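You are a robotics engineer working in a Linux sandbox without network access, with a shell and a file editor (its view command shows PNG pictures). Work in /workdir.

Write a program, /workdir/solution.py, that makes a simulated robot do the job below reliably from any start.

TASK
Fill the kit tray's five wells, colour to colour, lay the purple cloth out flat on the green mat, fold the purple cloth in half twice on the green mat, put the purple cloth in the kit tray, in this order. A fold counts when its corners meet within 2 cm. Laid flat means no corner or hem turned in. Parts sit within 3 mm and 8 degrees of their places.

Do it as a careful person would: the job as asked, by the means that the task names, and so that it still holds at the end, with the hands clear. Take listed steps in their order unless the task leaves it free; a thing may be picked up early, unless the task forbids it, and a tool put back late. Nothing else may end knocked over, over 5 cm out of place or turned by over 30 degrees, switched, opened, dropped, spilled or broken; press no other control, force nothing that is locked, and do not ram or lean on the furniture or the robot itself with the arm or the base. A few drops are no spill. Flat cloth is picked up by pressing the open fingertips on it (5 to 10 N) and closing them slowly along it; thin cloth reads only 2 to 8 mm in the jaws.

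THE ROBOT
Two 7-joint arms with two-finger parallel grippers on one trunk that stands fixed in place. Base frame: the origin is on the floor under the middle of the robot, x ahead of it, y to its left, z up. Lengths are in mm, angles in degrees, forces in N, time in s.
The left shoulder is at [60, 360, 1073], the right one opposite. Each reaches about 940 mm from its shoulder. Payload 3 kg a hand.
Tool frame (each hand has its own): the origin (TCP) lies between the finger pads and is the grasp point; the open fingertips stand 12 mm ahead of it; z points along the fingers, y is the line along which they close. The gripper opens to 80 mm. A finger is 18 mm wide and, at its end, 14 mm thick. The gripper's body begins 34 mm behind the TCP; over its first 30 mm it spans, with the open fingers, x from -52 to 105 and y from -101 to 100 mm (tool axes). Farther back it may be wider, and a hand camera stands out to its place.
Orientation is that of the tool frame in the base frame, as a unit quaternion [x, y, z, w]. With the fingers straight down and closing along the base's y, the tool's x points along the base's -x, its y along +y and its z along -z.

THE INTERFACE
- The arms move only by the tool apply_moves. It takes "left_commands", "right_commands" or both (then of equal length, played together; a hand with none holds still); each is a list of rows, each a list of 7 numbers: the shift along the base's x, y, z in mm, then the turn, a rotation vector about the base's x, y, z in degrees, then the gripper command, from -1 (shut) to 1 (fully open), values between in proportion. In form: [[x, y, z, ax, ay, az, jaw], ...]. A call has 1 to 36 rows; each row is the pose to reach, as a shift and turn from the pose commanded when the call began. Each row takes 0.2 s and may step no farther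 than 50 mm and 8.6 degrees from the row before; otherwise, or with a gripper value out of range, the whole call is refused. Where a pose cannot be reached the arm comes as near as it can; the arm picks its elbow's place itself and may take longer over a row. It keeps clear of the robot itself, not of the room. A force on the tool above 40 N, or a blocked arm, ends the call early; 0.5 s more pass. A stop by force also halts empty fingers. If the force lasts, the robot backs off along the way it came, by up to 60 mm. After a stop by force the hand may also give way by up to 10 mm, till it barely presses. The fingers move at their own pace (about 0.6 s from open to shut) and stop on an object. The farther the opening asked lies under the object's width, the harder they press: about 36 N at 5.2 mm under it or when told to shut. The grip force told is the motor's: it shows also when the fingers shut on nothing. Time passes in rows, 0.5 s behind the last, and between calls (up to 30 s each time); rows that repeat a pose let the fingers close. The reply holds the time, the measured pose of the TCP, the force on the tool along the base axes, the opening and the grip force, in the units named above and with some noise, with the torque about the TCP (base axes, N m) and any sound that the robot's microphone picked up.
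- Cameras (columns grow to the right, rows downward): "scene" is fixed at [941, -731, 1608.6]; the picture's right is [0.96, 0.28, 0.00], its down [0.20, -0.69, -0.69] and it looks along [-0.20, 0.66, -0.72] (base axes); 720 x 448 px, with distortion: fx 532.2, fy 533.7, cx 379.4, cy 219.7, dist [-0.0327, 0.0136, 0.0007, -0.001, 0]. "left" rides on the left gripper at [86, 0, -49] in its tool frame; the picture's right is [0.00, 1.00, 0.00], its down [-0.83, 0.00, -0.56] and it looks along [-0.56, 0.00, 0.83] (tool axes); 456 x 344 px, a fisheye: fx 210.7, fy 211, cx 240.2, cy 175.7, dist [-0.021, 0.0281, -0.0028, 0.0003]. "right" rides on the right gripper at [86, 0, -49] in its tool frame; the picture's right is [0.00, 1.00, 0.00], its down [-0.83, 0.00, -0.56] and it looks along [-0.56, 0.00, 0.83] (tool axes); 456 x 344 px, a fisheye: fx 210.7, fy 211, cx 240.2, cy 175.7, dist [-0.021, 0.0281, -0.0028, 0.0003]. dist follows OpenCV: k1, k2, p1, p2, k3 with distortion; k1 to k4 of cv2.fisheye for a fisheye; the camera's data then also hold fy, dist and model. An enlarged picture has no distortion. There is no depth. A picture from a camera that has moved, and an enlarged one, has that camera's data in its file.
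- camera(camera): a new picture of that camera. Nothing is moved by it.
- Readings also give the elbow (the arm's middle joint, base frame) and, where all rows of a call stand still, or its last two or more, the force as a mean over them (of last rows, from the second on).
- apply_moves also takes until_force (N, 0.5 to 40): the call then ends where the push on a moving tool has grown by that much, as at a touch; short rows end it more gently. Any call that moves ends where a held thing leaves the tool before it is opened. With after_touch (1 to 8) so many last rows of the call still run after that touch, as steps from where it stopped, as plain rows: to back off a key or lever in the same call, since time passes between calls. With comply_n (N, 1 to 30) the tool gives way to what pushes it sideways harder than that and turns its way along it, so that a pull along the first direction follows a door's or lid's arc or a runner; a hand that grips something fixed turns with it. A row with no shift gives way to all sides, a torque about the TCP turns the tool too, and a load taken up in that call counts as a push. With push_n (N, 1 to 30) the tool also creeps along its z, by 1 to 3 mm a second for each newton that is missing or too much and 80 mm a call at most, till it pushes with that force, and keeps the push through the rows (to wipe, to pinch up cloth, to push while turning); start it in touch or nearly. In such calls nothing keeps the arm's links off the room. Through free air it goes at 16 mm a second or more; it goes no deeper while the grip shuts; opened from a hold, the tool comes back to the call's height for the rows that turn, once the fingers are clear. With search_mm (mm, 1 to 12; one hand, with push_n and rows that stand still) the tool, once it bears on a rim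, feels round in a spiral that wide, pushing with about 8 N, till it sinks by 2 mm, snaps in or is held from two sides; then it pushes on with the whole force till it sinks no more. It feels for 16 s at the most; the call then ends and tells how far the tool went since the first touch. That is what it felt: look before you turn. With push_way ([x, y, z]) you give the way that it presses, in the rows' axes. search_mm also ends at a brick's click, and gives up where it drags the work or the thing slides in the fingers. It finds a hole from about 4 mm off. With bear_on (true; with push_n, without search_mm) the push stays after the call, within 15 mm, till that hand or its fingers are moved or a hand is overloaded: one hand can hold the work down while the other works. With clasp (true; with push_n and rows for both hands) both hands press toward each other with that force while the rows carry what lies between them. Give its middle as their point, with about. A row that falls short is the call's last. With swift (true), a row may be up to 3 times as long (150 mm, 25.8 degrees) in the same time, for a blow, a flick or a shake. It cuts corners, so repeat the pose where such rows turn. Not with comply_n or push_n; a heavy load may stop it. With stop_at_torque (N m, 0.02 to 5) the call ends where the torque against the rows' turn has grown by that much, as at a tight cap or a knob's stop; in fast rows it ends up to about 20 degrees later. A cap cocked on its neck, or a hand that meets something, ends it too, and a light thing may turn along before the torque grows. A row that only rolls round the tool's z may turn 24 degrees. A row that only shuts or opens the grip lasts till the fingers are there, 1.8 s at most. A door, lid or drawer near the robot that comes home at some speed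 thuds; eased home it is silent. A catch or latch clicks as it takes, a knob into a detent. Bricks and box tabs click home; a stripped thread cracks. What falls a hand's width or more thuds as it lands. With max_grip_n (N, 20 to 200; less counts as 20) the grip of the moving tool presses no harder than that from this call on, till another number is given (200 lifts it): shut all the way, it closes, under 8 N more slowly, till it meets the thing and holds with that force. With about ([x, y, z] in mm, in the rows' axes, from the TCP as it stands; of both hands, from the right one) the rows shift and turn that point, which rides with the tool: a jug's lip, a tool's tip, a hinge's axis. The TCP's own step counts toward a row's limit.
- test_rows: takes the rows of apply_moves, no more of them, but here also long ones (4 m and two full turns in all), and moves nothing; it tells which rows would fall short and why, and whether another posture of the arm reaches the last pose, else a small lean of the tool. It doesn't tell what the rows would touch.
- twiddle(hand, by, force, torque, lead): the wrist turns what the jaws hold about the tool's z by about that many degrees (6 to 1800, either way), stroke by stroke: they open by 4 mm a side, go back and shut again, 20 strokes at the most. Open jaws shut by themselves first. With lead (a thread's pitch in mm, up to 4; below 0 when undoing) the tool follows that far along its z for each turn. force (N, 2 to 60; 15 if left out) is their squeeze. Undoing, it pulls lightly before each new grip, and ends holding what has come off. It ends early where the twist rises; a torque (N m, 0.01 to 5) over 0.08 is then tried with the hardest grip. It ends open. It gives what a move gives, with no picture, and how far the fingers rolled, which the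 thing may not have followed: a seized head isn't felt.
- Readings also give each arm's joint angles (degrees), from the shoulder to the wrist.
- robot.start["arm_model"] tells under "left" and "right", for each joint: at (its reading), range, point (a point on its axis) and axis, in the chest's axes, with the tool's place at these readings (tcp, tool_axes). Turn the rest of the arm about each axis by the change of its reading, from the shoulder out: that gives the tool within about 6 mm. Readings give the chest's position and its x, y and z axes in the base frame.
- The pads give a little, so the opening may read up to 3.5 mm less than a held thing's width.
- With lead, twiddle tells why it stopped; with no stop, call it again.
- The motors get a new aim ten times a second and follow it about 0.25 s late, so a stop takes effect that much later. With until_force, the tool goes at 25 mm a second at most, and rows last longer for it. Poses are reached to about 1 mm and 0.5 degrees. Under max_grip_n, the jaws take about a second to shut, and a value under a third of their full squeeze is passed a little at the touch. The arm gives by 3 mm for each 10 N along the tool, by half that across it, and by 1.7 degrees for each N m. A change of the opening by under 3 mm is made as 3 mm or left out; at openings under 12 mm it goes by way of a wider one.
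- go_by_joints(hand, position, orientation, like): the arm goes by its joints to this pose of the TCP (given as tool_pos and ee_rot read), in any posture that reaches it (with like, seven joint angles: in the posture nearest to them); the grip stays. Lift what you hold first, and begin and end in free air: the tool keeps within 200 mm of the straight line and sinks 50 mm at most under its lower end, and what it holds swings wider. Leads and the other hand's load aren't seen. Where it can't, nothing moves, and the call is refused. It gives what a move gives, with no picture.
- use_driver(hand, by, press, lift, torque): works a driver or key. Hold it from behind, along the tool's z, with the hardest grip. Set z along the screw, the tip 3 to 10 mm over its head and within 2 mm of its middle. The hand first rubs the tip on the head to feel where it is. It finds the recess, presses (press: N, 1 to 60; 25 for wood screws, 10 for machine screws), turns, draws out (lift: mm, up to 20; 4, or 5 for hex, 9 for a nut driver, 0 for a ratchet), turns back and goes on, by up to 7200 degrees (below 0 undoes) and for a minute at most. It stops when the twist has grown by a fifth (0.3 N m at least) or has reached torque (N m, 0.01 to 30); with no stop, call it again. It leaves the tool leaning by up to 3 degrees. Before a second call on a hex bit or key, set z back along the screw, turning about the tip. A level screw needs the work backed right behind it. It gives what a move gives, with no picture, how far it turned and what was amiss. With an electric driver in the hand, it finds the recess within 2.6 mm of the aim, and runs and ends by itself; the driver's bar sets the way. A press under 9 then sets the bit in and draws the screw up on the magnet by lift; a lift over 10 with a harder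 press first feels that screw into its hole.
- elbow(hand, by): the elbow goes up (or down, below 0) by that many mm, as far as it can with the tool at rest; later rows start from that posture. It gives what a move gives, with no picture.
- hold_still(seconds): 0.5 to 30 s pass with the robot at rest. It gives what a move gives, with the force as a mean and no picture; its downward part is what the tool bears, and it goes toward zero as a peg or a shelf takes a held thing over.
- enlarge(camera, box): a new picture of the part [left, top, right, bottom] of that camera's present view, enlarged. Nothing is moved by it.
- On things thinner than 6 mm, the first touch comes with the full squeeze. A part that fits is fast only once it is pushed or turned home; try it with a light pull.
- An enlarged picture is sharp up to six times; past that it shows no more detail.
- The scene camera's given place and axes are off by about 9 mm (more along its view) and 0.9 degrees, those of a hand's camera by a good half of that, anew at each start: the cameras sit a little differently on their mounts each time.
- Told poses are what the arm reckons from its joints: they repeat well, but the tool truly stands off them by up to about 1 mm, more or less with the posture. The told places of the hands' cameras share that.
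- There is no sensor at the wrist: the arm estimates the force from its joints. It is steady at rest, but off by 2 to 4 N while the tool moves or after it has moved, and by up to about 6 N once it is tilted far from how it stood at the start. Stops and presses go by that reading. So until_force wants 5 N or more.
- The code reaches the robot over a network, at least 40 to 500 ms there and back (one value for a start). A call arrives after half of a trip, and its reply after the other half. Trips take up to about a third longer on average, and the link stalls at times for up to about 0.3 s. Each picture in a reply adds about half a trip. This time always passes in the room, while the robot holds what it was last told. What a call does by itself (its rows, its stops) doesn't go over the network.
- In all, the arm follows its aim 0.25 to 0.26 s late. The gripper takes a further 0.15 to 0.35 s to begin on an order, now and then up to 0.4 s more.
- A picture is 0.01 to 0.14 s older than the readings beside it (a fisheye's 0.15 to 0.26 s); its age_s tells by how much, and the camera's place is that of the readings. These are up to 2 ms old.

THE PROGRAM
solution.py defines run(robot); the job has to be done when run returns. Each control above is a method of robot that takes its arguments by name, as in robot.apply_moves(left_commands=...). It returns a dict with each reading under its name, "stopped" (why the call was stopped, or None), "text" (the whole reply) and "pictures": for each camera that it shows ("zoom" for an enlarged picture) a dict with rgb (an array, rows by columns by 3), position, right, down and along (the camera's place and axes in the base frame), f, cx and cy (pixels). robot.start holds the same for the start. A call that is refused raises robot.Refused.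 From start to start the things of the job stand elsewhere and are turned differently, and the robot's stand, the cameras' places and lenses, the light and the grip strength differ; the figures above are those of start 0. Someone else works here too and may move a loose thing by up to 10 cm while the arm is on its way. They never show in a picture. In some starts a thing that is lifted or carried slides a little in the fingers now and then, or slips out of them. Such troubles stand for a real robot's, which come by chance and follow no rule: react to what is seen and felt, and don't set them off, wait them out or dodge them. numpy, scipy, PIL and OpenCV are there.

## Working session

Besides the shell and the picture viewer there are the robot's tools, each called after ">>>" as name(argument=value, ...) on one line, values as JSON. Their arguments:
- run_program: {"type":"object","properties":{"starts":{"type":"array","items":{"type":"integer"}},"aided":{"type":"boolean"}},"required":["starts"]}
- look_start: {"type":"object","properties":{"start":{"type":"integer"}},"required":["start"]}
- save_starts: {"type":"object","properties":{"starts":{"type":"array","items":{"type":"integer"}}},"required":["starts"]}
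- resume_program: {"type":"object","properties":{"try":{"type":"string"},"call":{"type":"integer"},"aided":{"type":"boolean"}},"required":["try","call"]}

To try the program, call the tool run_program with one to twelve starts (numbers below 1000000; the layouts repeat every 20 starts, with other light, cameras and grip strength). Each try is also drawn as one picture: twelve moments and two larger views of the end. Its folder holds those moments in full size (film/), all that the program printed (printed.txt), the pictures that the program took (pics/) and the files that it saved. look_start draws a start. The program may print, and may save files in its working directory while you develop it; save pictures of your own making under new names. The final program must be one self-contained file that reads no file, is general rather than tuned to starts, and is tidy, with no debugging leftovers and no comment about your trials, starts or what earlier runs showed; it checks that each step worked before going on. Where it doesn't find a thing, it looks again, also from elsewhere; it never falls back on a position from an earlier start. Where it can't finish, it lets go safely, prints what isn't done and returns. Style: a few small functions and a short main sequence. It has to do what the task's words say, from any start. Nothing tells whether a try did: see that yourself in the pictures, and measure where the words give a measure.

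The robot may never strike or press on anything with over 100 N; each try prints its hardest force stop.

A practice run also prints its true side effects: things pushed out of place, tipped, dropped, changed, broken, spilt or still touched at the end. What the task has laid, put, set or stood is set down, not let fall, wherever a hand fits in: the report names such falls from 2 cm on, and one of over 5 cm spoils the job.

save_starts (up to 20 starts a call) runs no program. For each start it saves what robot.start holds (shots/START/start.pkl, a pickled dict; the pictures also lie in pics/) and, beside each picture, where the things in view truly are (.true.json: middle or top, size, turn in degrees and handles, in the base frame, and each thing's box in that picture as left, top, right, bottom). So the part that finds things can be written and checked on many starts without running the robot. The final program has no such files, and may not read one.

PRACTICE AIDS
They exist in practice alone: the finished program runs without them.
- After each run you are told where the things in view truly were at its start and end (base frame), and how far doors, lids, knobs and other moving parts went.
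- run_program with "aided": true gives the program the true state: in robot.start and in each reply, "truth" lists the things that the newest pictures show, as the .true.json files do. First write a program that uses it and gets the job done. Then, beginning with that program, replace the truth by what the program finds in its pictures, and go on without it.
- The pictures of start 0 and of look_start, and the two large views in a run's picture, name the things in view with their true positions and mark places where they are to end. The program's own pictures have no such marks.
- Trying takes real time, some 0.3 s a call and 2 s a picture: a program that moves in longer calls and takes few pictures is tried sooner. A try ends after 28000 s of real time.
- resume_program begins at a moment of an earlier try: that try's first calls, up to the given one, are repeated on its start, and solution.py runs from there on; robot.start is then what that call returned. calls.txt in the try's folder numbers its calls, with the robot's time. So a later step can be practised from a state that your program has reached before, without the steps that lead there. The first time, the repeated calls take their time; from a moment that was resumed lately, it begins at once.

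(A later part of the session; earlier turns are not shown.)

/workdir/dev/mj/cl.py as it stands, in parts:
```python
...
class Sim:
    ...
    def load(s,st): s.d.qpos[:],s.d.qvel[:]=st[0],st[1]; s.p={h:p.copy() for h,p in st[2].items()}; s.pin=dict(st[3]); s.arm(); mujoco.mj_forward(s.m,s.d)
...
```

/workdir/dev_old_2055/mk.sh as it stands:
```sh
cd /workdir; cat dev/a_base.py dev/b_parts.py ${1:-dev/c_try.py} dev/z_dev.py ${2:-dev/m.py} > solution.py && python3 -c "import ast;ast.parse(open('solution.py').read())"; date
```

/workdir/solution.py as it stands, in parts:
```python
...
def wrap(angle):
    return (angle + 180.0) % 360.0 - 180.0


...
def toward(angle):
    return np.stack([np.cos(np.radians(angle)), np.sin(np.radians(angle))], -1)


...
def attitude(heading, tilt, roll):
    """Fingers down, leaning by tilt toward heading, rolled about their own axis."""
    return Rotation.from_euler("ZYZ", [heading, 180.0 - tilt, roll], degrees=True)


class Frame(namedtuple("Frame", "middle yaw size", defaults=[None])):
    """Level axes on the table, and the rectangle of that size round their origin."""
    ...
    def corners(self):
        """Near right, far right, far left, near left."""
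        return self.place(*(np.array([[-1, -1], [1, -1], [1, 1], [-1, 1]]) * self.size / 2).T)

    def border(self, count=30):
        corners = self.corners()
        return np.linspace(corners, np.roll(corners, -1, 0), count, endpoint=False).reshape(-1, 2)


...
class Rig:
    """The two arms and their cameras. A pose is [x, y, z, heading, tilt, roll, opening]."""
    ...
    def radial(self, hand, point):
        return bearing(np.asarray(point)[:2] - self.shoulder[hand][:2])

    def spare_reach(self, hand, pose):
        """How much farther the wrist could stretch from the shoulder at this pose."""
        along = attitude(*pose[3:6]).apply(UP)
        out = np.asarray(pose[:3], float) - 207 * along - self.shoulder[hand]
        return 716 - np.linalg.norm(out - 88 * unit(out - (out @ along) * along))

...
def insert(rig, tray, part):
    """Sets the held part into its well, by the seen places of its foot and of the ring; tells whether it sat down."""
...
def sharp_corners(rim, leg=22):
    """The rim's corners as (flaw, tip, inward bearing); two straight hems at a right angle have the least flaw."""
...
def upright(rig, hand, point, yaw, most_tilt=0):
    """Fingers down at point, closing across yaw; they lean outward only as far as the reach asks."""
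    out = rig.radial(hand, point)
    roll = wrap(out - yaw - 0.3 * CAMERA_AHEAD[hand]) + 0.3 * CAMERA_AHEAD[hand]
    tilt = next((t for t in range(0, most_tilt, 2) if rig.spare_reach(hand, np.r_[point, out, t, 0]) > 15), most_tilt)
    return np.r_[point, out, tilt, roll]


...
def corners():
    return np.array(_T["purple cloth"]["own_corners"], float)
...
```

```bash
cd /workdir && cat dev/c_cloth.py; cat dev/z_dev.py dev/m.py dev/v.sh dev/mk.sh
```

```text
# ---------------------------------------------------------------- seeing the cloth

CLOTH, MAT = np.array([290.0, 290.0]), np.array([680.0, 700.0])
CREASE = 6.0  # what a fold's round takes off the half length


def look_over(rig, hand, centre, radius):
    """A picture of the table round centre, from straight above or as nearly so as the arm reaches."""
    out = rig.radial(hand, centre)
    pose = rig.eye_pose(hand, at_height(centre, rig.table + max(270, 1.55 * radius)), out, 20)
    pose[:2] += 1.2 * min(0, rig.spare_reach(hand, pose) - 20) * toward(out)
    rig.go(hand, np.r_[pose, 80], rest=1)
    return rig.zoom(hand, at_height(centre + radius * toward(np.arange(0, 360, 45)), rig.table))


def outline(rig, view, colour):
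    """The rim of the largest patch of a colour on the table, a point every 2 mm, and where the picture cuts it."""
    patches = blobs(cv2.morphologyEx(view.mask(colour), cv2.MORPH_CLOSE, np.ones((5, 5))), 1500)
    if not patches:
        return np.zeros((0, 2)), np.zeros(0, bool)
    px = rim_of(patches[0])
    rim = gaussian_filter1d(view.on_plane(px, rig.table + 2)[:, :2], 1.0, axis=0, mode="wrap")
    along = np.cumsum(dist(rim, np.roll(rim, 1, 0)))
    keep = np.searchsorted(along, np.arange(0, min(along[-1], 8000), 2.0))
    return rim[keep], np.any((px[keep] < 1) | (px[keep] > view.size - 2), axis=1)


def see_cloth(rig, centre, radius):
    """The cloth's whole outline; it is looked for round centre first."""
    places = [(centre, radius), (centre, 280)] + [(np.array([720.0, y]), 280) for y in (-350, 200, -80)]
    for _ in range(8):
        centre, radius = places.pop(0)
        hand, other = HANDS if centre[1] > -20 else HANDS[::-1]
        rig.park(other)
        view = look_over(rig, hand, centre, radius)
        rim, cut = outline(rig, view, "purple")
        osave(rig, view, "see", centre, radius, lines=[rim] if len(rim) else [])  #D
        if len(rim) and not cut.any():
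            return rim
        if len(rim):
            places.insert(0, ((rim.min(0) + rim.max(0)) / 2, min(radius + 60, 300)))
        if not places:
            break
    raise Trouble("the purple cloth was not found")


def fit_frame(rim, guess):
    """The rectangle that most of the rim lies on. A side that does not show is placed by the guessed size."""
    def misses(p, scale):
        gap = np.max(abs(Frame(p[:2], p[2]).local(rim)) - p[3:] / 2, axis=1) / scale
        return np.r_[np.sign(gap) * np.sqrt(np.log1p(gap ** 2)), (p[3:] - guess.size) / 8]

    p = np.r_[guess.middle, guess.yaw, guess.size]
    for scale in (15.0, 5.0, 2.0):
        p = least_squares(misses, p, args=(scale,), max_nfev=30).x
    return Frame(p[:2], p[2], p[3:])


def see_sheet(rig, bench, expected):
    """The cloth as a rectangle, and its rim as far as it lies on the table."""
    rim = see_cloth(rig, expected.middle, dist(expected.size, 0) / 2 + 35)
    rim = rim[bench.local(rim)[:, 0] > 12]
    if len(rim) < 50:
        raise Trouble("the purple cloth is not on the table")
    middle, _, angle = cv2.minAreaRect(np.float32(rim))
    sheet = fit_frame(rim, Frame(middle, expected.yaw + wrap(4 * (angle - expected.yaw)) / 4, expected.size))
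    log("sheet", sheet.middle, sheet.yaw, sheet.size, sheet.corners().astype(int).tolist())  #D
    return sheet, rim


def shortfall(bench, rim, points):
    """How far the rim stays from those of the points that lie on the table."""
    return dist(points[:, None], rim).min(1) * (bench.local(points)[:, 0] > 15)


def sharp_corners(rim, leg=22):
    """The rim's corners as (flaw, tip, inward bearing); two straight hems at a right angle have the least flaw."""
    turning = np.sign(cv2.contourArea(np.float32(rim), oriented=True))
    steps = np.arange(len(rim))[:, None], np.arange(1, leg + 1)
    back, ahead = (rim[(steps[0] + way * steps[1]) % len(rim)] - rim[:, None] for way in (-1, 1))
    back, ahead = (hem[..., 0] + 1j * hem[..., 1] for hem in (back, ahead))
    angle = turning * np.angle(back[:, -1] * ahead[:, -1].conj(), deg=True) % 360
    bend = sum(abs((hem * np.exp(-1j * np.angle(hem[:, -1:]))).imag).max(1) for hem in (back, ahead))
    flaw = bend + abs(angle - 90) / 8
    inward = np.angle(ahead[:, -1], deg=True) + turning * angle / 2
    found = np.flatnonzero((flaw == minimum_filter1d(flaw, leg, mode="wrap")) & (angle < 165))
    return [(flaw[i], rim[i], inward[i]) for i in sorted(found, key=flaw.__getitem__)]


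# ---------------------------------------------------------------- holding the cloth by a hem

SKEW = {"left": -30.0, "right": 0.0}  # the left arm only gets under a hem with its hand turned inward
LEVEL_ARM = {"left": [50, 45, -45, 140, 130, 50, -50], "right": [12, 51, 36, 112, -117, 51, 44]}


def hem_pose(hand, tip, heading, dip, opening):
    """One finger over the other, pointing along heading and down by dip, with the lower one's end at tip."""
    turn = attitude(heading, 90 - dip, -90) * Rotation.from_euler("y", -SKEW[hand], degrees=True)
    heading, upright, roll = turn.as_euler("ZYZ", degrees=True)
    return np.r_[tip - turn.apply([0, opening / 2, 12]), heading, 180 - upright, roll, opening]


def trace(rig, spots, heading, way, **options):
    """Moves each hand's lower fingertip through (ahead of its spot, over the table, dip, opening)."""
    return rig.move({hand: [hem_pose(hand, at_height(spot + ahead * toward(heading), rig.table + height), heading, *rest)
                            for ahead, height, *rest in way] for hand, spot in spots.items()}, **options)


def go_before_edge(rig, bench, spots, opening):
    for hand in HANDS:
        if hand not in spots:
            rig.park(hand)
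    for hand, spot in spots.items():
        aside = spot + Frame(0, bench.yaw).place(-60, 80 if hand == "left" else -150)
        rig.swing(hand, hem_pose(hand, at_height(aside, rig.table + 190), bench.yaw, 45, 0), LEVEL_ARM[hand])
    trace(rig, spots, bench.yaw, [(-60, 90, 40, opening)])


def find_bench(rig):
    """Axes from the table's edge, which is felt for, along the mat's right side."""
    rig.park("right")
    for centre in ([680.0, 160], [680.0, -20], [640.0, 340]):
        rim, cut = outline(rig, look_over(rig, "left", np.array(centre), 260), "green")
        if np.sum(~cut) > 200:
            mat = fit_frame(rim[~cut], Frame(rim.min(0) + MAT / 2, 0.0, MAT))
            corner = mat.corners()[0]
            log("mat", mat, corner)  #D
            if dist(rim[~cut], corner).min() < 15:
                break
    else:
        raise Trouble("the green mat was not found")
    bench = Frame(corner, mat.yaw)
    spots = {"right": bench.place(0, 100)}
    go_before_edge(rig, bench, spots, 0)
    trace(rig, spots, bench.yaw, [(-60, 30, 30, 0)])
    free = not trace(rig, spots, bench.yaw, [(-55, -18, 30, 0)], step=5, until_force=7)
    felt = free and trace(rig, spots, bench.yaw, [(5, -18, 30, 0)], step=3, until_force=6)
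    edge = bench.local(rig.at("right") + rig.turn("right").apply(12 * UP))[0]
    log("edge", edge, bench.place(edge, 0), free, felt)  #D
    trace(rig, spots, bench.yaw, [(-60, -18 if free else 30, 30, 0), (-60, 170, 45, 0)])
    if not felt:
        raise Trouble("the table's edge was not found")
    return Frame(bench.place(edge, 0), mat.yaw), mat


def holding(rig, hands):
    return all(rig.width(hand) > 0.6 for hand in hands)


def scoop(rig, bench, sides):
    """Grips the hem that hangs over the table's edge, from below. Gives each hand's spot, or None where one missed."""
    spots = {hand: bench.place(-4 - 9 * abs(np.sin(np.radians(SKEW[hand]))), y) for hand, y in sides.items()}
    go_before_edge(rig, bench, spots, 60)
    if not trace(rig, spots, bench.yaw, [(-55, -28, 30, 60), (0, -32, 30, 60)], step=20):
        trace(rig, spots, bench.yaw, [(0, 0, 30, 60)], step=10, rest=1)
        trace(rig, spots, bench.yaw, [(0, 0, 30, 0)], step=5, rest=3, max_grip_n=200)
        for h in spots: hsnap(rig, h, "shut")  #D
        if holding(rig, spots):
            return spots
        trace(rig, spots, bench.yaw, [(0, 0, 30, 30)], step=5, rest=2)
    trace(rig, spots, bench.yaw, [(-60, -10, 30, 30), (-60, 170, 45, 30)], step=20)
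    return None


def set_down(rig, spots, heading, height, dip):
    """Lays the held hem back from the hanging cloth onto the spots, lets go and draws the fingers off it."""
    trace(rig, spots, heading, [(75, height + 78, 80, 0), (30, height + 36, 72, 0), (7, height + 12, dip + 2, 0),
                                (0, height, dip, 0)], step=15, rest=2)
    trace(rig, spots, heading, [(0, height, dip, 18)], step=4, rest=2)
    back = 42 * toward(dip)
    trace(rig, spots, heading, [(-back[0], height + back[1], dip, 18), (-50, height + 90, dip, 18)], step=12)
    trace(rig, spots, heading, [(-70, 180, dip, 18)])


# ---------------------------------------------------------------- working the cloth from above

def pressing(force):
    return dict(push_n=force, push_way=[0, 0, -1])


def upright(rig, hand, point, yaw, most_tilt=0):
    """Fingers down at point, closing across yaw; they lean outward only as far as the reach asks."""
    out = rig.radial(hand, point)
    roll = wrap(out - yaw - 0.3 * CAMERA_AHEAD[hand]) + 0.3 * CAMERA_AHEAD[hand]
    tilt = next((t for t in range(0, most_tilt, 2) if rig.spare_reach(hand, np.r_[point, out, t, 0]) > 15), most_tilt)
    return np.r_[point, out, tilt, roll]


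def touch_down(rig, hand, pose):
    """Comes down on the cloth at a pose; tells whether the fingers got there."""
    stopped = rig.go(hand, raised(pose, 90), raised(pose, 45))
    return not stopped and rig.go(hand, raised(pose, -6), step=5, until_force=5) and dist(rig.at(hand), pose[:3]) < 40


def shove(rig, sheet, goal):
    """Presses on the cloth near its leading side and slides it, flat as it is, to goal."""
    lead = np.clip(70 * unit(sheet.local(goal.middle) + 1e-6), -abs(sheet.size / 2 - 70), abs(sheet.size / 2 - 70))
    start, end, turn = sheet.place(*lead), goal.place(*lead), goal.yaw - sheet.yaw
    pose = np.r_[start, rig.table + 14, rig.radial("left", start), 0, min(165, 165 + turn), 80]
    if touch_down(rig, "left", pose):
        rig.go("left", np.r_[end, rig.at("left")[2], pose[3:5], pose[5] - turn], step=10, **pressing(8))
    rig.go("left", rig.at("left") + 20 * UP, rig.at("left") + 90 * UP, step=25)


def bring(rig, bench, sheet, goal, within):
    """Slides the cloth until its corners are seen that near to those of goal."""
    for _ in range(4):
        if dist(sheet.corners(), goal._replace(size=sheet.size).corners()).max() < within:
            return sheet
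        shove(rig, sheet, goal)
        sheet = see_sheet(rig, bench, goal._replace(size=sheet.size))[0]._replace(size=sheet.size)
    raise Trouble("the purple cloth would not slide into place")


def iron(rig, tip, outward):
    """Unrolls a corner that should reach to tip: one finger holds the cloth while the other strokes it outward."""
    way = toward(outward)
    roll = 90 if abs(wrap(outward - rig.radial("left", tip))) < 90 else -90
    heading = rig.radial("left", tip) + wrap(outward - rig.radial("left", tip))
    roll += 360 * (rig.radial("left", tip) - heading + roll < -100)
    if touch_down(rig, "left", np.r_[tip - 67 * way, rig.table + 13, heading, 5, roll, 0]):
        pose = rig.pose("left")
        rows = [pose + np.r_[w / 2 * way, w / 23, 0, 0, 0, w] for w in (12, 20, 28, 36, 43, 50, 50, 50)]
        rig.play({"left": rows}, **pressing(4))
        rig.play({"left": [np.r_[rig.at("left"), heading, 0, roll, 50]] * 10}, **pressing(10))
    rig.go("left", rig.at("left") + 80 * UP, step=25)


def plan_pinch(rig, bench, rim, points, inside, opening):
    """The hand, tip and pose for the best corner of the cloth that can be pinched."""
    for flaw, tip, inward in sharp_corners(rim):
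        spot = at_height(tip + inside * toward(inward), rig.table + 13)
        for hand, side in (("left", -90), ("right", 90)):
            pose = np.r_[upright(rig, hand, spot, inward + side), opening]
            if (min(bench.local([tip, spot[:2]])[:, 0]) > 14 and rig.spare_reach(hand, pose) > 8
                    and abs(pose[5] - 0.3 * CAMERA_AHEAD[hand]) < 145 and clearance(pose, points) > 8):
                log("corner", flaw, tip, inward, hand, pose)  #D
                return hand, tip, inward, pose
    raise Trouble("no corner of the purple cloth is in reach")


def pinch_corner(rig, bench, near, points):
    """Pinches the cloth up just inside a corner; gives the hand and the corner's inward bearing."""
    for inside, opening in ((31, 30), (35, 38), (40, 46), (35, 38), (45, 60)):
        rim = see_cloth(rig, near, 230)
        near = rim.mean(0)
        hand, tip, inward, pose = plan_pinch(rig, bench, rim, points, inside, opening)
        rig.park(HANDS[hand == "left"])
        rig.go(hand, raised(pose, 130), rest=1)
        view = rig.zoom(hand, around(at_height(tip, rig.table), 70))
        rim = outline(rig, view, "purple")[0]
        osave(rig, view, "corner", tip, 80, marks=[tip], lines=[rim] if len(rim) else [])  #D
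        if not len(rim) or dist(rim, tip).min() > 15:
            continue
        for _, seen, way in sharp_corners(rim):
            if dist(seen, tip) < 15 and abs(wrap(way - inward)) < 20:
                pose[:2], pose[5] = seen + inside * toward(way), pose[5] - wrap(way - inward)
                log("refined", seen, way)  #D
                break
        if touch_down(rig, hand, pose):
            pose = rig.pose(hand)
            widths = np.r_[np.linspace(opening, 0, opening // 4 + 1), 0, 0, 0]
            rig.play({hand: [np.r_[pose[:6], w] for w in widths]}, max_grip_n=200, **pressing(7))
        rig.go(hand, rig.at(hand) + np.r_[25 * toward(inward), 100], step=30)
        if rig.opening[hand] == 0 and holding(rig, [hand]):
            return hand
    raise Trouble("the purple cloth could not be pinched up")


# Ways to drag the hanging cloth over the table's edge: bench x, bench y, height, bearing of the pull.
DRAGS = {"left": [(-80, 210, 430, 0), (-90, 210, 200, 0), (-60, 210, 21, 0), (40, 210, 21, 0), (280, 210, 21, 0)],
         "right": [(-80, -110, 440, 0), (-100, 90, 210, 0), (-90, 190, 90, 0), (-60, 280, 26, 0), (40, 280, 26, 0),
                   (90, 275, 28, -15), (160, 205, 26, -40), (220, 130, 24, -48)]}


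def spread(rig, bench, near, points):
    """Lifts the cloth by a corner and draws it low over the table's edge, which opens it out."""
    hand = pinch_corner(rig, bench, near, points)
    side = bench.yaw + (90 if hand == "right" else -90)
    x, y = bench.local(rig.at(hand))
    steps = [(x + 15, y, 260, None), (min(x, 150), y, 440, 0)] + DRAGS[hand]
    way = [upright(rig, hand, at_height(bench.place(x, y), rig.table + z), side + pull, 46) if pull is not None
           else at_height(bench.place(x, y), rig.table + z) for x, y, z, pull in steps]
    low = next(k for k, step in enumerate(steps) if step[2] < 50)
    stopped = rig.go(hand, *way[:2], step=30)
    if not stopped and holding(rig, [hand]):
        stopped = rig.go(hand, *way[2:low + 1], step=30, rest=3) or rig.go(hand, *way[low + 1:], step=13)
    log("spread", stopped)  #D
    rig.jaws([hand], 20)
    rig.go(hand, rig.at(hand) + 30 * UP, step=15)
    rig.go(hand, at_height(rig.at(hand), max(rig.at(hand)[2], rig.table + 170)))


# ---------------------------------------------------------------- the cloth's steps

def lay_flat(rig, bench, near, points):
    """Ends with the cloth seen lying open and square on the mat."""
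    goal = Frame(bench.place(175, 200), bench.yaw, CLOTH)
    for _ in range(4):
        spread(rig, bench, near, points)
        sheet, strokes = goal._replace(middle=bench.place(120, 200)), 0
        for _ in range(7):
            sheet, rim = see_sheet(rig, bench, goal._replace(middle=sheet.middle))
            near, border, corners = rim.mean(0), sheet.border(), sheet.corners()
            hems = shortfall(bench, rim, border[dist(border[:, None], corners).min(1) > 75])
            curls = shortfall(bench, rim, corners)
            log("flat?", hems.max(), curls)  #D
            if hems.max() > 14 or np.any(abs(sheet.size - CLOTH) > 12) or (curls.max() > 10 and strokes > 2):
                break
            if curls.max() > 10:
                iron(rig, corners[curls.argmax()], bearing(corners[curls.argmax()] - sheet.middle))
                strokes += 1
            elif bench.local(corners)[:, 0].min() < 20 or dist(corners, goal.corners()).max() > 30:
                shove(rig, sheet, goal)
                sheet = goal
            else:
                return sheet
    raise Trouble("the purple cloth does not lie flat")


def take_hem(rig, bench, sheet, yaw, side, overhang, offsets):
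    """Turns the cloth to yaw, slides it out over the table's edge and grips it there, at offsets from its front."""
    for _ in range(3):
        corners = Frame(0, yaw, sheet.size).corners()
        front = corners[corners[:, 0] < corners[:, 0].min() + 1].mean(0)
        goal = Frame(bench.place(-overhang - front[0], side - front[1]), bench.yaw + yaw)
        sheet = bring(rig, bench, sheet, goal._replace(middle=goal.middle + 55 * toward(bench.yaw)), 45)
        sheet = bring(rig, bench, sheet, goal, 5)
        side_seen = bench.local(sheet.place(*Frame(0, yaw).local(front)))[1]
        spots = scoop(rig, bench, {hand: side_seen + offset for hand, offset in offsets.items()})
        if spots:
            return sheet, spots
        rig.park("left")
        sheet = see_sheet(rig, bench, sheet)[0]._replace(size=sheet.size)
    raise Trouble("the purple cloth's hem could not be gripped")


def laid_corner(rig, hand, guess, outward):
    """The corner of the cloth's laid half near guess, as the holding hand's camera sees it."""
    view = rig.zoom(hand, around(at_height(guess, rig.table), 60))
    rim, cut = outline(rig, view, "purple")
    osave(rig, view, "laid", guess, 80, marks=[guess], lines=[rim] if len(rim) else [])  #D
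    rim = rim[~cut & (dist(rim, guess) < 55)]
    if not len(rim):
        return None
    reach = rim @ toward(outward)
    return rim[reach > reach.max() - 2].mean(0)


def fold(rig, bench, sheet, side, offsets):
    """Lifts the near hem, lays the far half down nearer and then the held half back on it. Gives the folded cloth."""
    sheet, spots = take_hem(rig, bench, sheet, 0, side, 24, offsets)
    trace(rig, spots, bench.yaw, [(-2, 30, 50, 0), (-9, 70, 72, 0), (-19, 130, 84, 0), (-34, 300, 86, 0)], step=25, rest=2)
    trace(rig, spots, bench.yaw, [(-34, 220, 86, 0), (75, 195, 85, 0), (175, 195, 80, 0), (175, 145, 80, 0)], step=20, rest=2)
    held = dict(zip(("right", "left"), sheet.corners()[[0, 3]]))
    shifts = {}
    for hand, spot in spots.items():
        guess = held[hand] + 80 * toward(bench.yaw)
        corner = laid_corner(rig, hand, guess, bench.yaw + (135 if hand == "left" else -135))
        shifts[hand] = Frame(held[hand], bench.yaw).local(guess if corner is None else corner)
        log("laid", hand, corner, held[hand], spot, shifts[hand])  #D
    across = np.mean([shift[1] for shift in shifts.values()])
    spots = {hand: Frame(spot, bench.yaw).place(shifts[hand][0] + 2, across) for hand, spot in spots.items()}
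    kept = holding(rig, spots)
    set_down(rig, spots, bench.yaw, 23, 62)
    size = np.array([sheet.size[0] / 2 - CREASE, sheet.size[1]])
    rig.park("left")
    folded, rim = see_sheet(rig, bench, Frame(np.mean(list(spots.values()), 0) + 50 * toward(bench.yaw), bench.yaw, size))
    log("folded", kept, folded.size - size, np.ptp(folded.local(rim), axis=0) - size, shortfall(bench, rim, folded.corners()), shortfall(bench, rim, folded.border()).max())  #D
    return folded


def stow(rig, bench, tray, packet):
    """Carries the folded cloth by the corner where its four tips meet and lays it in the tray's compartment."""
    packet, spots = take_hem(rig, bench, packet, -45, 110, 32, {"right": 0})
    trace(rig, spots, bench.yaw, [(-2, 30, 50, 0), (0, 70, 72, 0), (5, 130, 85, 0), (25, 290, 88, 0)], step=25, rest=2)
    goal = Frame(tray.place(-31, 0), wrap(4 * (tray.yaw + 10)) / 4 - 10, packet.size)
    heading = goal.yaw + 45
    spots = {"right": goal.corners()[0] + 40 * toward(heading)}
    trace(rig, spots, heading, [(125, 290, 85, 0), (145, 205, 80, 0)], step=25, rest=2)
    trace(rig, spots, heading, [(128, 175, 80, 0)], step=12)
    set_down(rig, spots, heading, 27, 68)
    rig.park("right")
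    packet, rim = see_sheet(rig, bench, goal)
    log("stowed", tray.local(rim).min(0), tray.local(rim).max(0))  #D


def pack_cloth(rig, tray):
    bench, mat = find_bench(rig)
    points = obstacles(rig, tray, {part.colour: home(rig, tray, part) for part in PARTS}, None)
    sheet = lay_flat(rig, bench, tray.place(0, -240), points)
    strip = fold(rig, bench, sheet, 200, {"left": sheet.size[1] / 2 - 21, "right": 18 - sheet.size[1] / 2})
    packet = fold(rig, bench, Frame(strip.middle, strip.yaw - 90, strip.size[::-1]), 135, {"right": 0})
    stow(rig, bench, tray, packet)

# ---- dev only
import time, pickle
np.set_printoptions(precision=2, suppress=True, linewidth=220)
_L = open("log.txt", "w", buffering=1); _N = [0]; _T = {}
def log(*a):
    print(*[round(float(v), 2) if isinstance(v, (float, np.floating)) else v for v in a], file=_L)
def save(name, rgb):
    _N[0] += 1; cv2.imwrite(f"d{_N[0]:03d}_{name}.jpg", np.ascontiguousarray(rgb[..., ::-1])); log("saved", f"d{_N[0]:03d}_{name}")
def sketch(view, part, stance, blob):
    im = np.array(view.pic["rgb"]).copy()
    for p in rim_of(blob).astype(int): im[p[1], p[0]] = (255, 0, 255)
    for pr in part.pieces + ([part.top] if part.top else []):
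        cv2.polylines(im, [cv2.convexHull(np.int32(view.pixels(skin(pr, stance)) * 16))], True, (255, 255, 255), 1, cv2.LINE_AA, 4)
    save(part.colour, im)
class Spy:
    def __init__(s, robot): s.r = robot; s.start = robot.start; s.Refused = robot.Refused; s.n = 0
    def __getattr__(s, name):
        def call(**kw):
            t = time.time(); r = getattr(s.r, name)(**kw); s.n += 1
            for th in r.get("truth", []) or []: _T[th["name"] + ("_top" if "top" in th else "")] = th
            if "t" in r:
                hs = [h for h in HANDS if h + "_commands" in kw] or HANDS
                extra = [k for k in r if k not in s.start and "stops so far" not in k and "joints allow" not in k and "mean force" not in k and k != "truth"]
                log(f"#{s.n} t={r['t']} ({time.time()-t:.0f}s) {name}", {k: v for k, v in kw.items() if "commands" not in k} or "",
                    *[f"{h[0]}:{r[h+'_tool_pos']} F{r[h+'_force']} w{r[h+'_width']} g{r[h+'_finger_force']} q{[int(v) for v in r[h+'_joint angles']]} e{[int(v) for v in r[h+'_elbow']]}" for h in hs], (r["stopped"] or "")[:90], {k[:22]: str(r[k])[:90] for k in extra} or "")
            elif name == "test_rows":
                if "every row" not in r["text"]: log(f"#{s.n}", r["text"][:200])
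            return r
        return call
def truth():
    t = _T.get("purple cloth")
    if t: log("TRUTH", np.array(t["own_corners"]).astype(int).tolist(), t["top_z"], t["lies_open"])
    return t
def resume(robot, mount=None, table=740.5, rolls=(180, -180)):
    spy = Spy(robot)
    st = dict(robot.start)
    pics = {h: spy.camera(camera=h)["pictures"][h] for h in HANDS}
    st.update(pictures=pics, arm_model={"left": {"point": [[60, 360, 0]]}, "right": {"point": [[60, -360, 0]]}})
    if "left_tool_pos" not in st: st.update(spy.hold_still(seconds=0.5)); st["pictures"] = pics
    st.setdefault("chest position", [0.2, 0.1, 1072.9])
    spy.start = st
    rig = Rig(spy)
    for h, roll in zip(HANDS, rolls):
        rig.angles[h] = rig.read_angles(h, np.array([0., 20, roll]))
    for h, m in (mount or {}).items(): rig.mount[h] = np.array(m, float)
    rig.table = table
    log("resumed", {h: rig.pose(h) for h in HANDS})
    return rig
_SC = {}
def snap(rig, name, centre=None, r=220, up=60):
    "scene-camera enlargement around a place"
    if "pic" not in _SC: _SC["pic"] = rig.robot.camera(camera="scene")["pictures"]["scene"]
    v = View(_SC["pic"], np.zeros(6), 1)
    if centre is None: centre = np.mean(_T["purple cloth"]["own_corners"], 0)
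    pts = np.array([[centre[0] + a * r, centre[1] + b * r, 740 + c] for a in (-1, 1) for b in (-1, 1) for c in (0, up)])
    px = v.pixels(pts); lo = np.clip(px.min(0), 0, v.size - 30); hi = np.clip(px.max(0), lo + 30, v.size)
    rep = rig.robot.enlarge(camera="scene", box=[int(x) for x in (*lo, *hi)])
    save(name, np.array(rep["pictures"]["zoom"]["rgb"])); return truth()
def hsnap(rig, hand, name, centre=None, r=60):
    v = rig.look(hand) if centre is None else rig.zoom(hand, around(centre, r))
    save(name, np.array(v.pic["rgb"])); return v
def corners():
    return np.array(_T["purple cloth"]["own_corners"], float)
def osave(rig, view, name, centre, r=220, marks=(), lines=()):
    "top-down picture, x up and y to the left, 50 mm ticks"
    g = 2 * r / 600
    xs, ys = centre[0] + r - np.arange(600) * g, centre[1] + r - np.arange(600) * g
    pts = at_height(np.stack(np.meshgrid(xs, ys, indexing="ij"), -1), rig.table + 1)
    px = view.pixels(pts).astype(np.float32)
    im = cv2.remap(np.array(view.pic["rgb"]), px[..., 0], px[..., 1], cv2.INTER_LINEAR)
    to = lambda p: (int((centre[1] + r - p[1]) / g), int((centre[0] + r - p[0]) / g))
    for x in range(400, 1300, 50):
        for y in range(-700, 800, 50):
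            cv2.circle(im, to((x, y)), 1, (255, 255, 255), -1)
            if x % 100 == 0 and y % 100 == 0: cv2.putText(im, f"{x},{y}", to((x, y)), 0, 0.33, (255, 255, 255), 1)
    if "purple cloth" in _T:
        for i, c in enumerate(_T["purple cloth"]["own_corners"]):
            cv2.circle(im, to(c), 4, (255, 255, 0), 1); cv2.putText(im, f"c{i}", to(c), 0, 0.5, (255, 255, 0), 1)
    for m in marks: cv2.drawMarker(im, to(m), (255, 0, 0), cv2.MARKER_CROSS, 10, 1)
    for l in lines: cv2.polylines(im, [np.int32([to(p) for p in l])], False, (0, 255, 255), 1)
    save(name, im)
def over(rig, hand, name, centre, r=220, height=330, back=60):
    out = rig.radial(hand, centre)
    eye = np.r_[np.array(centre[:2]) - back * toward(out), rig.table + height]
    rig.go(hand, np.r_[rig.eye_pose(hand, eye, out, LOOK_DOWN + 18), 80], rest=1)
    v = rig.zoom(hand, around(at_height(centre, rig.table), r)); truth()
    osave(rig, v, name, centre, r); return v
def run(robot):
    rig = Rig(Spy(robot))
    rig.move({h: [np.r_[PARKED[h], 80]] for h in HANDS})
    try:
        tray = fill_wells(rig)
        log("MOUNT", {h: rig.mount[h].round(2).tolist() for h in HANDS}, {h: rig.gain[h].round(3).tolist() for h in HANDS}, rig.table, tray)
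        pack_cloth(rig, tray)
    except Trouble as e:
        print(e)
cd /workdir; date; r=$(ls runs | tail -1); python3 dev/dsheet.py $r ${1:-3} ${2:-450} $3; grep -v -e saved -e resumed runs/$r/log.txt | sed 's/apply_moves//; s/stopped in row.*changed by.*/TOUCH/; s/.push_way.*200.//; s/ t=[0-9.]* ([0-9]*s)//; s/\([0-9]\{3\}\)\.[0-9]/\1/g; s/, /,/g; s/ g[0-9.]*//g' | { if [ -z "$Q" ]; then sed 's/ q\[[^]]*\] e\[[^]]*\]//g'; else cat; fi; } | { if [ -z "$F" ]; then sed 's/ F\[[^]]*\]//g'; else cat; fi; } | cut -c1-${4:-230}; cat runs/$r/printed.txt | tail -8
cd /workdir; cat dev/a_base.py dev/b_parts.py ${1:-dev/c_cloth.py} dev/z_dev.py ${2:-dev/m.py} > solution.py && python3 -c "import ast;ast.parse(open('solution.py').read())"; date
```

```bash
cd /workdir && mkdir -p /tmp/t && cd /tmp/t && cat > chk.py <<'EOF'
import sys; sys.path.insert(0,'/workdir')
from solution import *
import pickle
# synthetic square
for rev in (1,-1):
    sq = Frame(np.array([700.,-300]), 20, np.array([200.,200])).border(100)[::rev]
    print([(round(f,1), t.round(), round(i)) for f,t,i in sharp_corners(sq)])
st = pickle.load(open('/workdir/shots/0/start.pkl','rb'))
class R: start=st
rig = Rig(R())
for hand,pt,yaw in (("right",(717,-288,753),-29+90),("left",(717,-288,753),-29-90),("left",(717,100,753),-90),("right",(700,-300,753),90),("left",(600,200,753),-90)):
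    p = upright(rig,hand,np.array(pt,float),yaw)
    A = attitude(*p[3:6])
    print(hand, p, "x",A.apply([1,0,0]), "y",A.apply([0,1,0]), rig.spare_reach(hand,p))
for tip,out in (((850,355),45),((850,65),-45),((560,65),-135),((560,355),135)):
    tip=np.array(tip,float); outward=out
    roll = 90 if abs(wrap(outward - rig.radial("left", tip))) < 90 else -90
    heading = rig.radial("left", tip) + wrap(outward - rig.radial("left", tip))
    roll += 360 * (rig.radial("left", tip) - heading + roll < -100)
    A = attitude(heading,5,roll)
    print(out, heading, roll, "eff roll", rig.radial("left", tip) - heading + roll, "x",A.apply([1,0,0]), "y",A.apply([0,1,0]), "z", A.apply([0,0,1]), rig.spare_reach("left", np.r_[tip-67*toward(out),753,heading,5,roll]))
EOF
python3 chk.py
```

```text
[(np.float64(341.0), array([ 638., -423.]), 41)]
[(np.float64(341.0), array([ 638., -423.]), 41)]
right [ 717.   -288.    753.      6.25    0.    -54.75] x [-0.48 -0.87 -0.  ] y [-0.87  0.48 -0.  ] 132.25443627233426
left [ 717.   -288.    753.    -44.62    0.     74.38] x [ 0.48  0.87 -0.  ] y [ 0.87 -0.48  0.  ] -126.32464659829475
left [717.  100.  753.  -21.6   0.   68.4] x [-0.  1. -0.] y [1. 0. 0.] 87.35255136649096
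right [ 700.   -300.    753.      5.35    0.    -84.65] x [-0. -1. -0.] y [-1.  0. -0.] 150.02718164390205
left [600.   200.   753.   -16.52   0.    73.48] x [ 0.  1. -0.] y [1. 0. 0.] 227.72640241477262
45 44.99999999999999 90 eff roll 44.630027330715734 x [-0.71  0.71 -0.  ] y [0.7  0.7  0.09] z [ 0.06  0.06 -1.  ] 60.4736764134268
-45 -45.0 90 eff roll 114.5123562226922 x [ 0.71  0.71 -0.  ] y [ 0.7  -0.7   0.09] z [ 0.06 -0.06 -1.  ] 26.557664018579544
-135 -135.0 -90 eff roll 14.44086077921176 x [-0.71  0.71 -0.  ] y [ 0.7   0.7  -0.09] z [-0.06 -0.06 -1.  ] 185.04016462423215
135 135.00000000000003 270 eff roll 134.41536947929478 x [0.71 0.71 0.  ] y [ 0.7  -0.7  -0.09] z [-0.06  0.06 -1.  ] 228.04987183209505
```

```bash
cd /tmp/t && cat > chk2.py <<'EOF'
import sys; sys.path.insert(0,'/workdir')
from solution import *
c = Frame(np.array([700.,-300]), 20, np.array([200.,200])).corners()
rim = np.vstack([np.linspace(c[i], c[(i+1)%4], 100, endpoint=False) for i in range(4)])
for rev in (1,-1):
    print([(round(float(f),1), t.round(), round(i)) for f,t,i in sharp_corners(rim[::rev])])
EOF
python3 chk2.py; cd /workdir; sh dev/mk.sh
```

```text
[(0.0, array([ 828., -360.]), 155), (0.0, array([ 572., -240.]), -25), (0.0, array([ 640., -428.]), 65), (0.0, array([ 760., -172.]), -115)]
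[(0.0, array([ 828., -360.]), -205), (0.0, array([ 572., -240.]), -25), (0.0, array([ 640., -428.]), 65), (0.0, array([ 760., -172.]), -115)]
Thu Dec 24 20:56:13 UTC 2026
```

>>> run_program(starts=[2,3,4,16], aided=true)

```text
start 2: the program ran to its end; ended at 824 s after 293 calls; force stops 0; side effects: none; picture: runs/049_start2/film.png
truly, at the start (base frame, mm): air bulb middle [630.0, -276.0, 784.0], turned -98.0 degrees; pocket spray middle [615.0, -91.0, 790.0], turned -91.0 degrees; gel pot middle [592.0, -15.0, 763.0], turned -98.0 degrees; key brush middle [597.0, -188.0, 781.0], turned -81.0 degrees; lens pen middle [597.0, -139.0, 773.0], turned -86.0 degrees; purple cloth middle [796.0, -354.0, 760.0], its own corners [[742.0, -428.0, 742.0], [810.0, -381.0, 741.0], [921.0, -359.0, 741.0], [690.0, -273.0, 741.0]], 31% lying open; green mat top [885.0, 360.0, 740.0], turned -90.0 degrees; kit tray top [745.0, -110.0, 744.0], turned -90.0 degrees; portable drive middle [660.0, -510.0, 748.0], turned -86.0 degrees; usb hub middle [800.0, -510.0, 749.0], turned -95.0 degrees; flat mailing box left front ear middle [643.0, -601.0, 741.0], turned to -0.0 degrees (shut 90.0, open 0.0)
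truly, at the end (base frame, mm): air bulb middle [871.0, -35.0, 788.0], turned -125.0 degrees; pocket spray middle [871.0, -82.0, 794.0], turned -33.0 degrees; gel pot middle [871.0, -125.0, 767.0], turned -55.0 degrees; key brush middle [872.0, -164.0, 785.0], turned -45.0 degrees; lens pen middle [872.0, -195.0, 777.0], turned -5.0 degrees; purple cloth middle [657.0, 230.0, 746.0], its own corners [[493.0, 341.0, 739.0], [600.0, 109.0, 745.0], [788.0, 239.0, 749.0], [571.0, 241.0, 741.0]], 47% lying open; green mat top [885.0, 360.0, 740.0], turned -90.0 degrees; kit tray top [745.0, -110.0, 744.0], turned -90.0 degrees; portable drive middle [660.0, -510.0, 748.0], turned -86.0 degrees; flat mailing box left front ear middle [643.0, -601.0, 741.0], turned to -0.0 degrees (shut 90.0, open 0.0); usb hub middle [800.0, -510.0, 749.0], turned -95.0 degrees; flat mailing box left side middle [740.0, -601.0, 741.0], turned to 0.0 degrees (shut 90.0, open 0.0)
truly, parts that move: flat mailing box left front ear turns from 90 (shut) to 0 (open) degrees: -0 at the start, -0 to -0 on the way, -0 at the end; flat mailing box left side turns from 90 (shut) to 0 (open) degrees: 0 at the start, 0 to 0 on the way, 0 at the end; flat mailing box left back ear turns from 90 (shut) to 0 (open) degrees: 0 at the start, 0 to 0 on the way, 0 at the end; flat mailing box left lid wing turns from 90 (shut) to 0 (open) degrees: 0 at the start, 0 to 0 on the way, 0 at the end; flat mailing box inner wall turns from 90 (shut) to 0 (open) degrees: 0 at the start, 0 to 0 on the way, 0 at the end; flat mailing box wall top turns from 90 (shut) to 0 (open) degrees: -0 at the start, -0 to -0 on the way, -0 at the end; flat mailing box front wall turns from 90 (shut) to 0 (open) degrees: -0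 at the start, -0 to -0 on the way, -0 at the end
the purple cloth does not lie flat

start 3: the program ran to its end; ended at 697 s after 300 calls; force stops 0; side effects: none; picture: runs/049_start3/film.png
truly, at the start (base frame, mm): air bulb middle [648.0, -292.0, 784.0], turned -116.0 degrees; pocket spray middle [602.0, -92.0, 790.0], turned -114.0 degrees; gel pot middle [577.0, -22.0, 763.0], turned -103.0 degrees; key brush middle [597.0, -219.0, 781.0], turned -74.0 degrees; lens pen middle [599.0, -146.0, 773.0], turned -68.0 degrees; purple cloth middle [796.0, -354.0, 760.0], its own corners [[742.0, -428.0, 742.0], [810.0, -380.0, 741.0], [921.0, -359.0, 741.0], [690.0, -272.0, 741.0]], 31% lying open; green mat top [885.0, 360.0, 740.0], turned -90.0 degrees; kit tray top [745.0, -110.0, 744.0], turned -90.0 degrees; portable drive middle [660.0, -510.0, 748.0], turned -86.0 degrees; flat mailing box left front ear middle [644.0, -601.0, 741.0], turned to -0.0 degrees (shut 90.0, open 0.0); usb hub middle [800.0, -510.0, 749.0], turned -95.0 degrees; flat mailing box left side middle [740.0, -601.0, 741.0], turned to 0.0 degrees (shut 90.0, open 0.0)
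truly, at the end (base frame, mm): air bulb middle [871.0, -35.0, 788.0], turned -161.0 degrees; pocket spray middle [872.0, -81.0, 794.0], turned -77.0 degrees; gel pot middle [872.0, -124.0, 767.0], turned -54.0 degrees; key brush middle [871.0, -163.0, 785.0], turned -36.0 degrees; lens pen middle [872.0, -195.0, 777.0], turned -3.0 degrees; purple cloth middle [638.0, 224.0, 736.0], its own corners [[636.0, 418.0, 741.0], [838.0, 224.0, 754.0], [637.0, 30.0, 746.0], [523.0, 224.0, 636.0]], 85% lying open; green mat top [885.0, 360.0, 740.0], turned -90.0 degrees; kit tray top [745.0, -110.0, 744.0], turned -90.0 degrees; portable drive middle [660.0, -510.0, 748.0], turned -86.0 degrees; flat mailing box left front ear middle [644.0, -601.0, 741.0], turned to -0.0 degrees (shut 90.0, open 0.0); usb hub middle [800.0, -510.0, 749.0], turned -95.0 degrees; flat mailing box left side middle [740.0, -601.0, 741.0], turned to 0.0 degrees (shut 90.0, open 0.0)
truly, parts that move: flat mailing box left front ear turns from 90 (shut) to 0 (open) degrees: -0 at the start, -0 to -0 on the way, -0 at the end; flat mailing box left side turns from 90 (shut) to 0 (open) degrees: 0 at the start, 0 to 0 on the way, 0 at the end; flat mailing box left back ear turns from 90 (shut) to 0 (open) degrees: 0 at the start, 0 to 0 on the way, 0 at the end; flat mailing box left lid wing turns from 90 (shut) to 0 (open) degrees: 0 at the start, 0 to 0 on the way, 0 at the end; flat mailing box inner wall turns from 90 (shut) to 0 (open) degrees: 0 at the start, 0 to 0 on the way, 0 at the end; flat mailing box wall top turns from 90 (shut) to 0 (open) degrees: -0 at the start, -0 to -0 on the way, -0 at the end; flat mailing box front wall turns from 90 (shut) to 0 (open) degrees: -0 at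 the start, -0 to -0 on the way, -0 at the end
the purple cloth does not lie flat

start 4: the program ran to its end; ended at 710 s after 321 calls; force stops 0; side effects: none; picture: runs/049_start4/film.png
truly, at the start (base frame, mm): air bulb middle [663.0, -319.0, 784.0], turned -71.0 degrees; pocket spray middle [563.0, -87.0, 790.0], turned -85.0 degrees; gel pot middle [585.0, -21.0, 763.0], turned -94.0 degrees; key brush middle [626.0, -258.0, 781.0], turned -90.0 degrees; lens pen middle [568.0, -185.0, 773.0], turned -84.0 degrees; purple cloth middle [796.0, -354.0, 760.0], its own corners [[742.0, -428.0, 742.0], [810.0, -380.0, 741.0], [921.0, -359.0, 741.0], [690.0, -272.0, 741.0]], 31% lying open; green mat top [885.0, 360.0, 740.0], turned -90.0 degrees; kit tray top [745.0, -110.0, 744.0], turned -90.0 degrees; portable drive middle [660.0, -510.0, 748.0], turned -86.0 degrees; flat mailing box left front ear middle [644.0, -601.0, 741.0], turned to -0.0 degrees (shut 90.0, open 0.0)
truly, at the end (base frame, mm): air bulb middle [871.0, -35.0, 788.0], turned -108.0 degrees; pocket spray middle [872.0, -82.0, 794.0], turned -52.0 degrees; gel pot middle [872.0, -124.0, 767.0], turned -5.0 degrees; key brush middle [872.0, -163.0, 785.0], turned -46.0 degrees; lens pen middle [872.0, -196.0, 777.0], turned -67.0 degrees; purple cloth middle [690.0, 231.0, 742.0], its own corners [[590.0, 398.0, 741.0], [855.0, 344.0, 754.0], [797.0, 64.0, 744.0], [512.0, 123.0, 739.0]], 95% lying open; green mat top [885.0, 360.0, 740.0], turned -90.0 degrees; kit tray top [745.0, -110.0, 744.0], turned -90.0 degrees; portable drive middle [660.0, -510.0, 748.0], turned -86.0 degrees; flat mailing box left front ear middle [644.0, -601.0, 741.0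], turned to -0.0 degrees (shut 90.0, open 0.0); usb hub middle [800.0, -510.0, 749.0], turned -95.0 degrees; flat mailing box left side middle [740.0, -601.0, 741.0], turned to 0.0 degrees (shut 90.0, open 0.0); blue t-shirt middle [804.0, 554.0, 786.0], its own corners (two of the hem, then the upper outer ends) [[902.0, 511.0, 742.0], [870.0, 530.0, 741.0], [900.0, 594.0, 770.0], [900.0, 579.0, 744.0]], the middle of its top edge [745.0, 576.0, 819.0], 12% lying open
truly, parts that move: flat mailing box left front ear turns from 90 (shut) to 0 (open) degrees: -0 at the start, -0 to -0 on the way, -0 at the end; flat mailing box left side turns from 90 (shut) to 0 (open) degrees: 0 at the start, 0 to 0 on the way, 0 at the end; flat mailing box left back ear turns from 90 (shut) to 0 (open) degrees: 0 at the start, 0 to 0 on the way, 0 at the end; flat mailing box left lid wing turns from 90 (shut) to 0 (open) degrees: 0 at the start, 0 to 0 on the way, 0 at the end; flat mailing box inner wall turns from 90 (shut) to 0 (open) degrees: 0 at the start, 0 to 0 on the way, 0 at the end; flat mailing box wall top turns from 90 (shut) to 0 (open) degrees: -0 at the start, -0 to -0 on the way, -0 at the end; flat mailing box front wall turns from 90 (shut) to 0 (open) degrees: -0 at the start, -0 to -0 on the way, -0 at the end
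the purple cloth does not lie flat

start 16: the program ran to its end; ended at 501 s after 228 calls; force stops 0; side effects: none; picture: runs/049_start16/film.png
truly, at the start (base frame, mm): air bulb middle [671.0, -316.0, 784.0], turned -86.0 degrees; pocket spray middle [566.0, -100.0, 790.0], turned -84.0 degrees; gel pot middle [599.0, 0.0, 763.0], turned -67.0 degrees; key brush middle [586.0, -217.0, 781.0], turned -84.0 degrees; lens pen middle [613.0, -56.0, 773.0], turned -98.0 degrees; purple cloth middle [796.0, -354.0, 760.0], its own corners [[742.0, -428.0, 742.0], [810.0, -381.0, 741.0], [921.0, -359.0, 741.0], [690.0, -273.0, 741.0]], 31% lying open; green mat top [885.0, 360.0, 740.0], turned -90.0 degrees; kit tray top [745.0, -110.0, 744.0], turned -90.0 degrees; portable drive middle [660.0, -510.0, 748.0], turned -86.0 degrees; flat mailing box left front ear middle [643.0, -601.0, 741.0], turned to -0.0 degrees (shut 90.0, open 0.0); flat mailing box left side middle [740.0, -601.0, 741.0], turned to 0.0 degrees (shut 90.0, open 0.0); usb hub middle [800.0, -510.0, 749.0], turned -95.0 degrees; flat mailing box inner wall middle [594.0, -725.0, 741.0], turned to 0.0 degrees (shut 90.0, open 0.0); flat mailing box wall top middle [620.0, -725.0, 741.0], turned to -0.0 degrees (shut 90.0, open 0.0); flat mailing box front wall middle [646.0, -725.0, 741.0], turned to -0.0 degrees (shut 90.0, open 0.0)
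truly, at the end (base frame, mm): air bulb middle [872.0, -36.0, 788.0], turned -98.0 degrees; pocket spray middle [872.0, -82.0, 794.0], turned -53.0 degrees; gel pot middle [872.0, -125.0, 767.0], turned 0.0 degrees; key brush middle [872.0, -164.0, 785.0], turned -46.0 degrees; lens pen middle [872.0, -196.0, 777.0], turned -90.0 degrees; purple cloth middle [609.0, 248.0, 737.0], its own corners [[581.0, 355.0, 743.0], [812.0, 246.0, 750.0], [564.0, 389.0, 741.0], [501.0, 139.0, 651.0]], 47% lying open; green mat top [885.0, 360.0, 740.0], turned -90.0 degrees; kit tray top [745.0, -110.0, 744.0], turned -90.0 degrees; portable drive middle [660.0, -510.0, 748.0], turned -86.0 degrees; flat mailing box left front ear middle [643.0, -601.0, 741.0], turned to -0.0 degrees (shut 90.0, open 0.0); usb hub middle [800.0, -510.0, 749.0], turned -95.0 degrees; flat mailing box left side middle [740.0, -601.0, 741.0], turned to 0.0 degrees (shut 90.0, open 0.0)
truly, parts that move: flat mailing box left front ear turns from 90 (shut) to 0 (open) degrees: -0 at the start, -0 to -0 on the way, -0 at the end; flat mailing box left side turns from 90 (shut) to 0 (open) degrees: 0 at the start, 0 to 0 on the way, 0 at the end; flat mailing box inner wall turns from 90 (shut) to 0 (open) degrees: 0 at the start, 0 to 0 on the way, 0 at the end; flat mailing box wall top turns from 90 (shut) to 0 (open) degrees: -0 at the start, -0 to -0 on the way, -0 at the end; flat mailing box front wall turns from 90 (shut) to 0 (open) degrees: -0 at the start, -0 to -0 on the way, -0 at the end; flat mailing box left back ear turns from 90 (shut) to 0 (open) degrees: 0 at the start, 0 to 0 on the way, 0 at the end; flat mailing box left lid wing turns from 90 (shut) to 0 (open) degrees: 0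 at the start, 0 to 0 on the way, 0 at the end
the purple cloth does not lie flat
```

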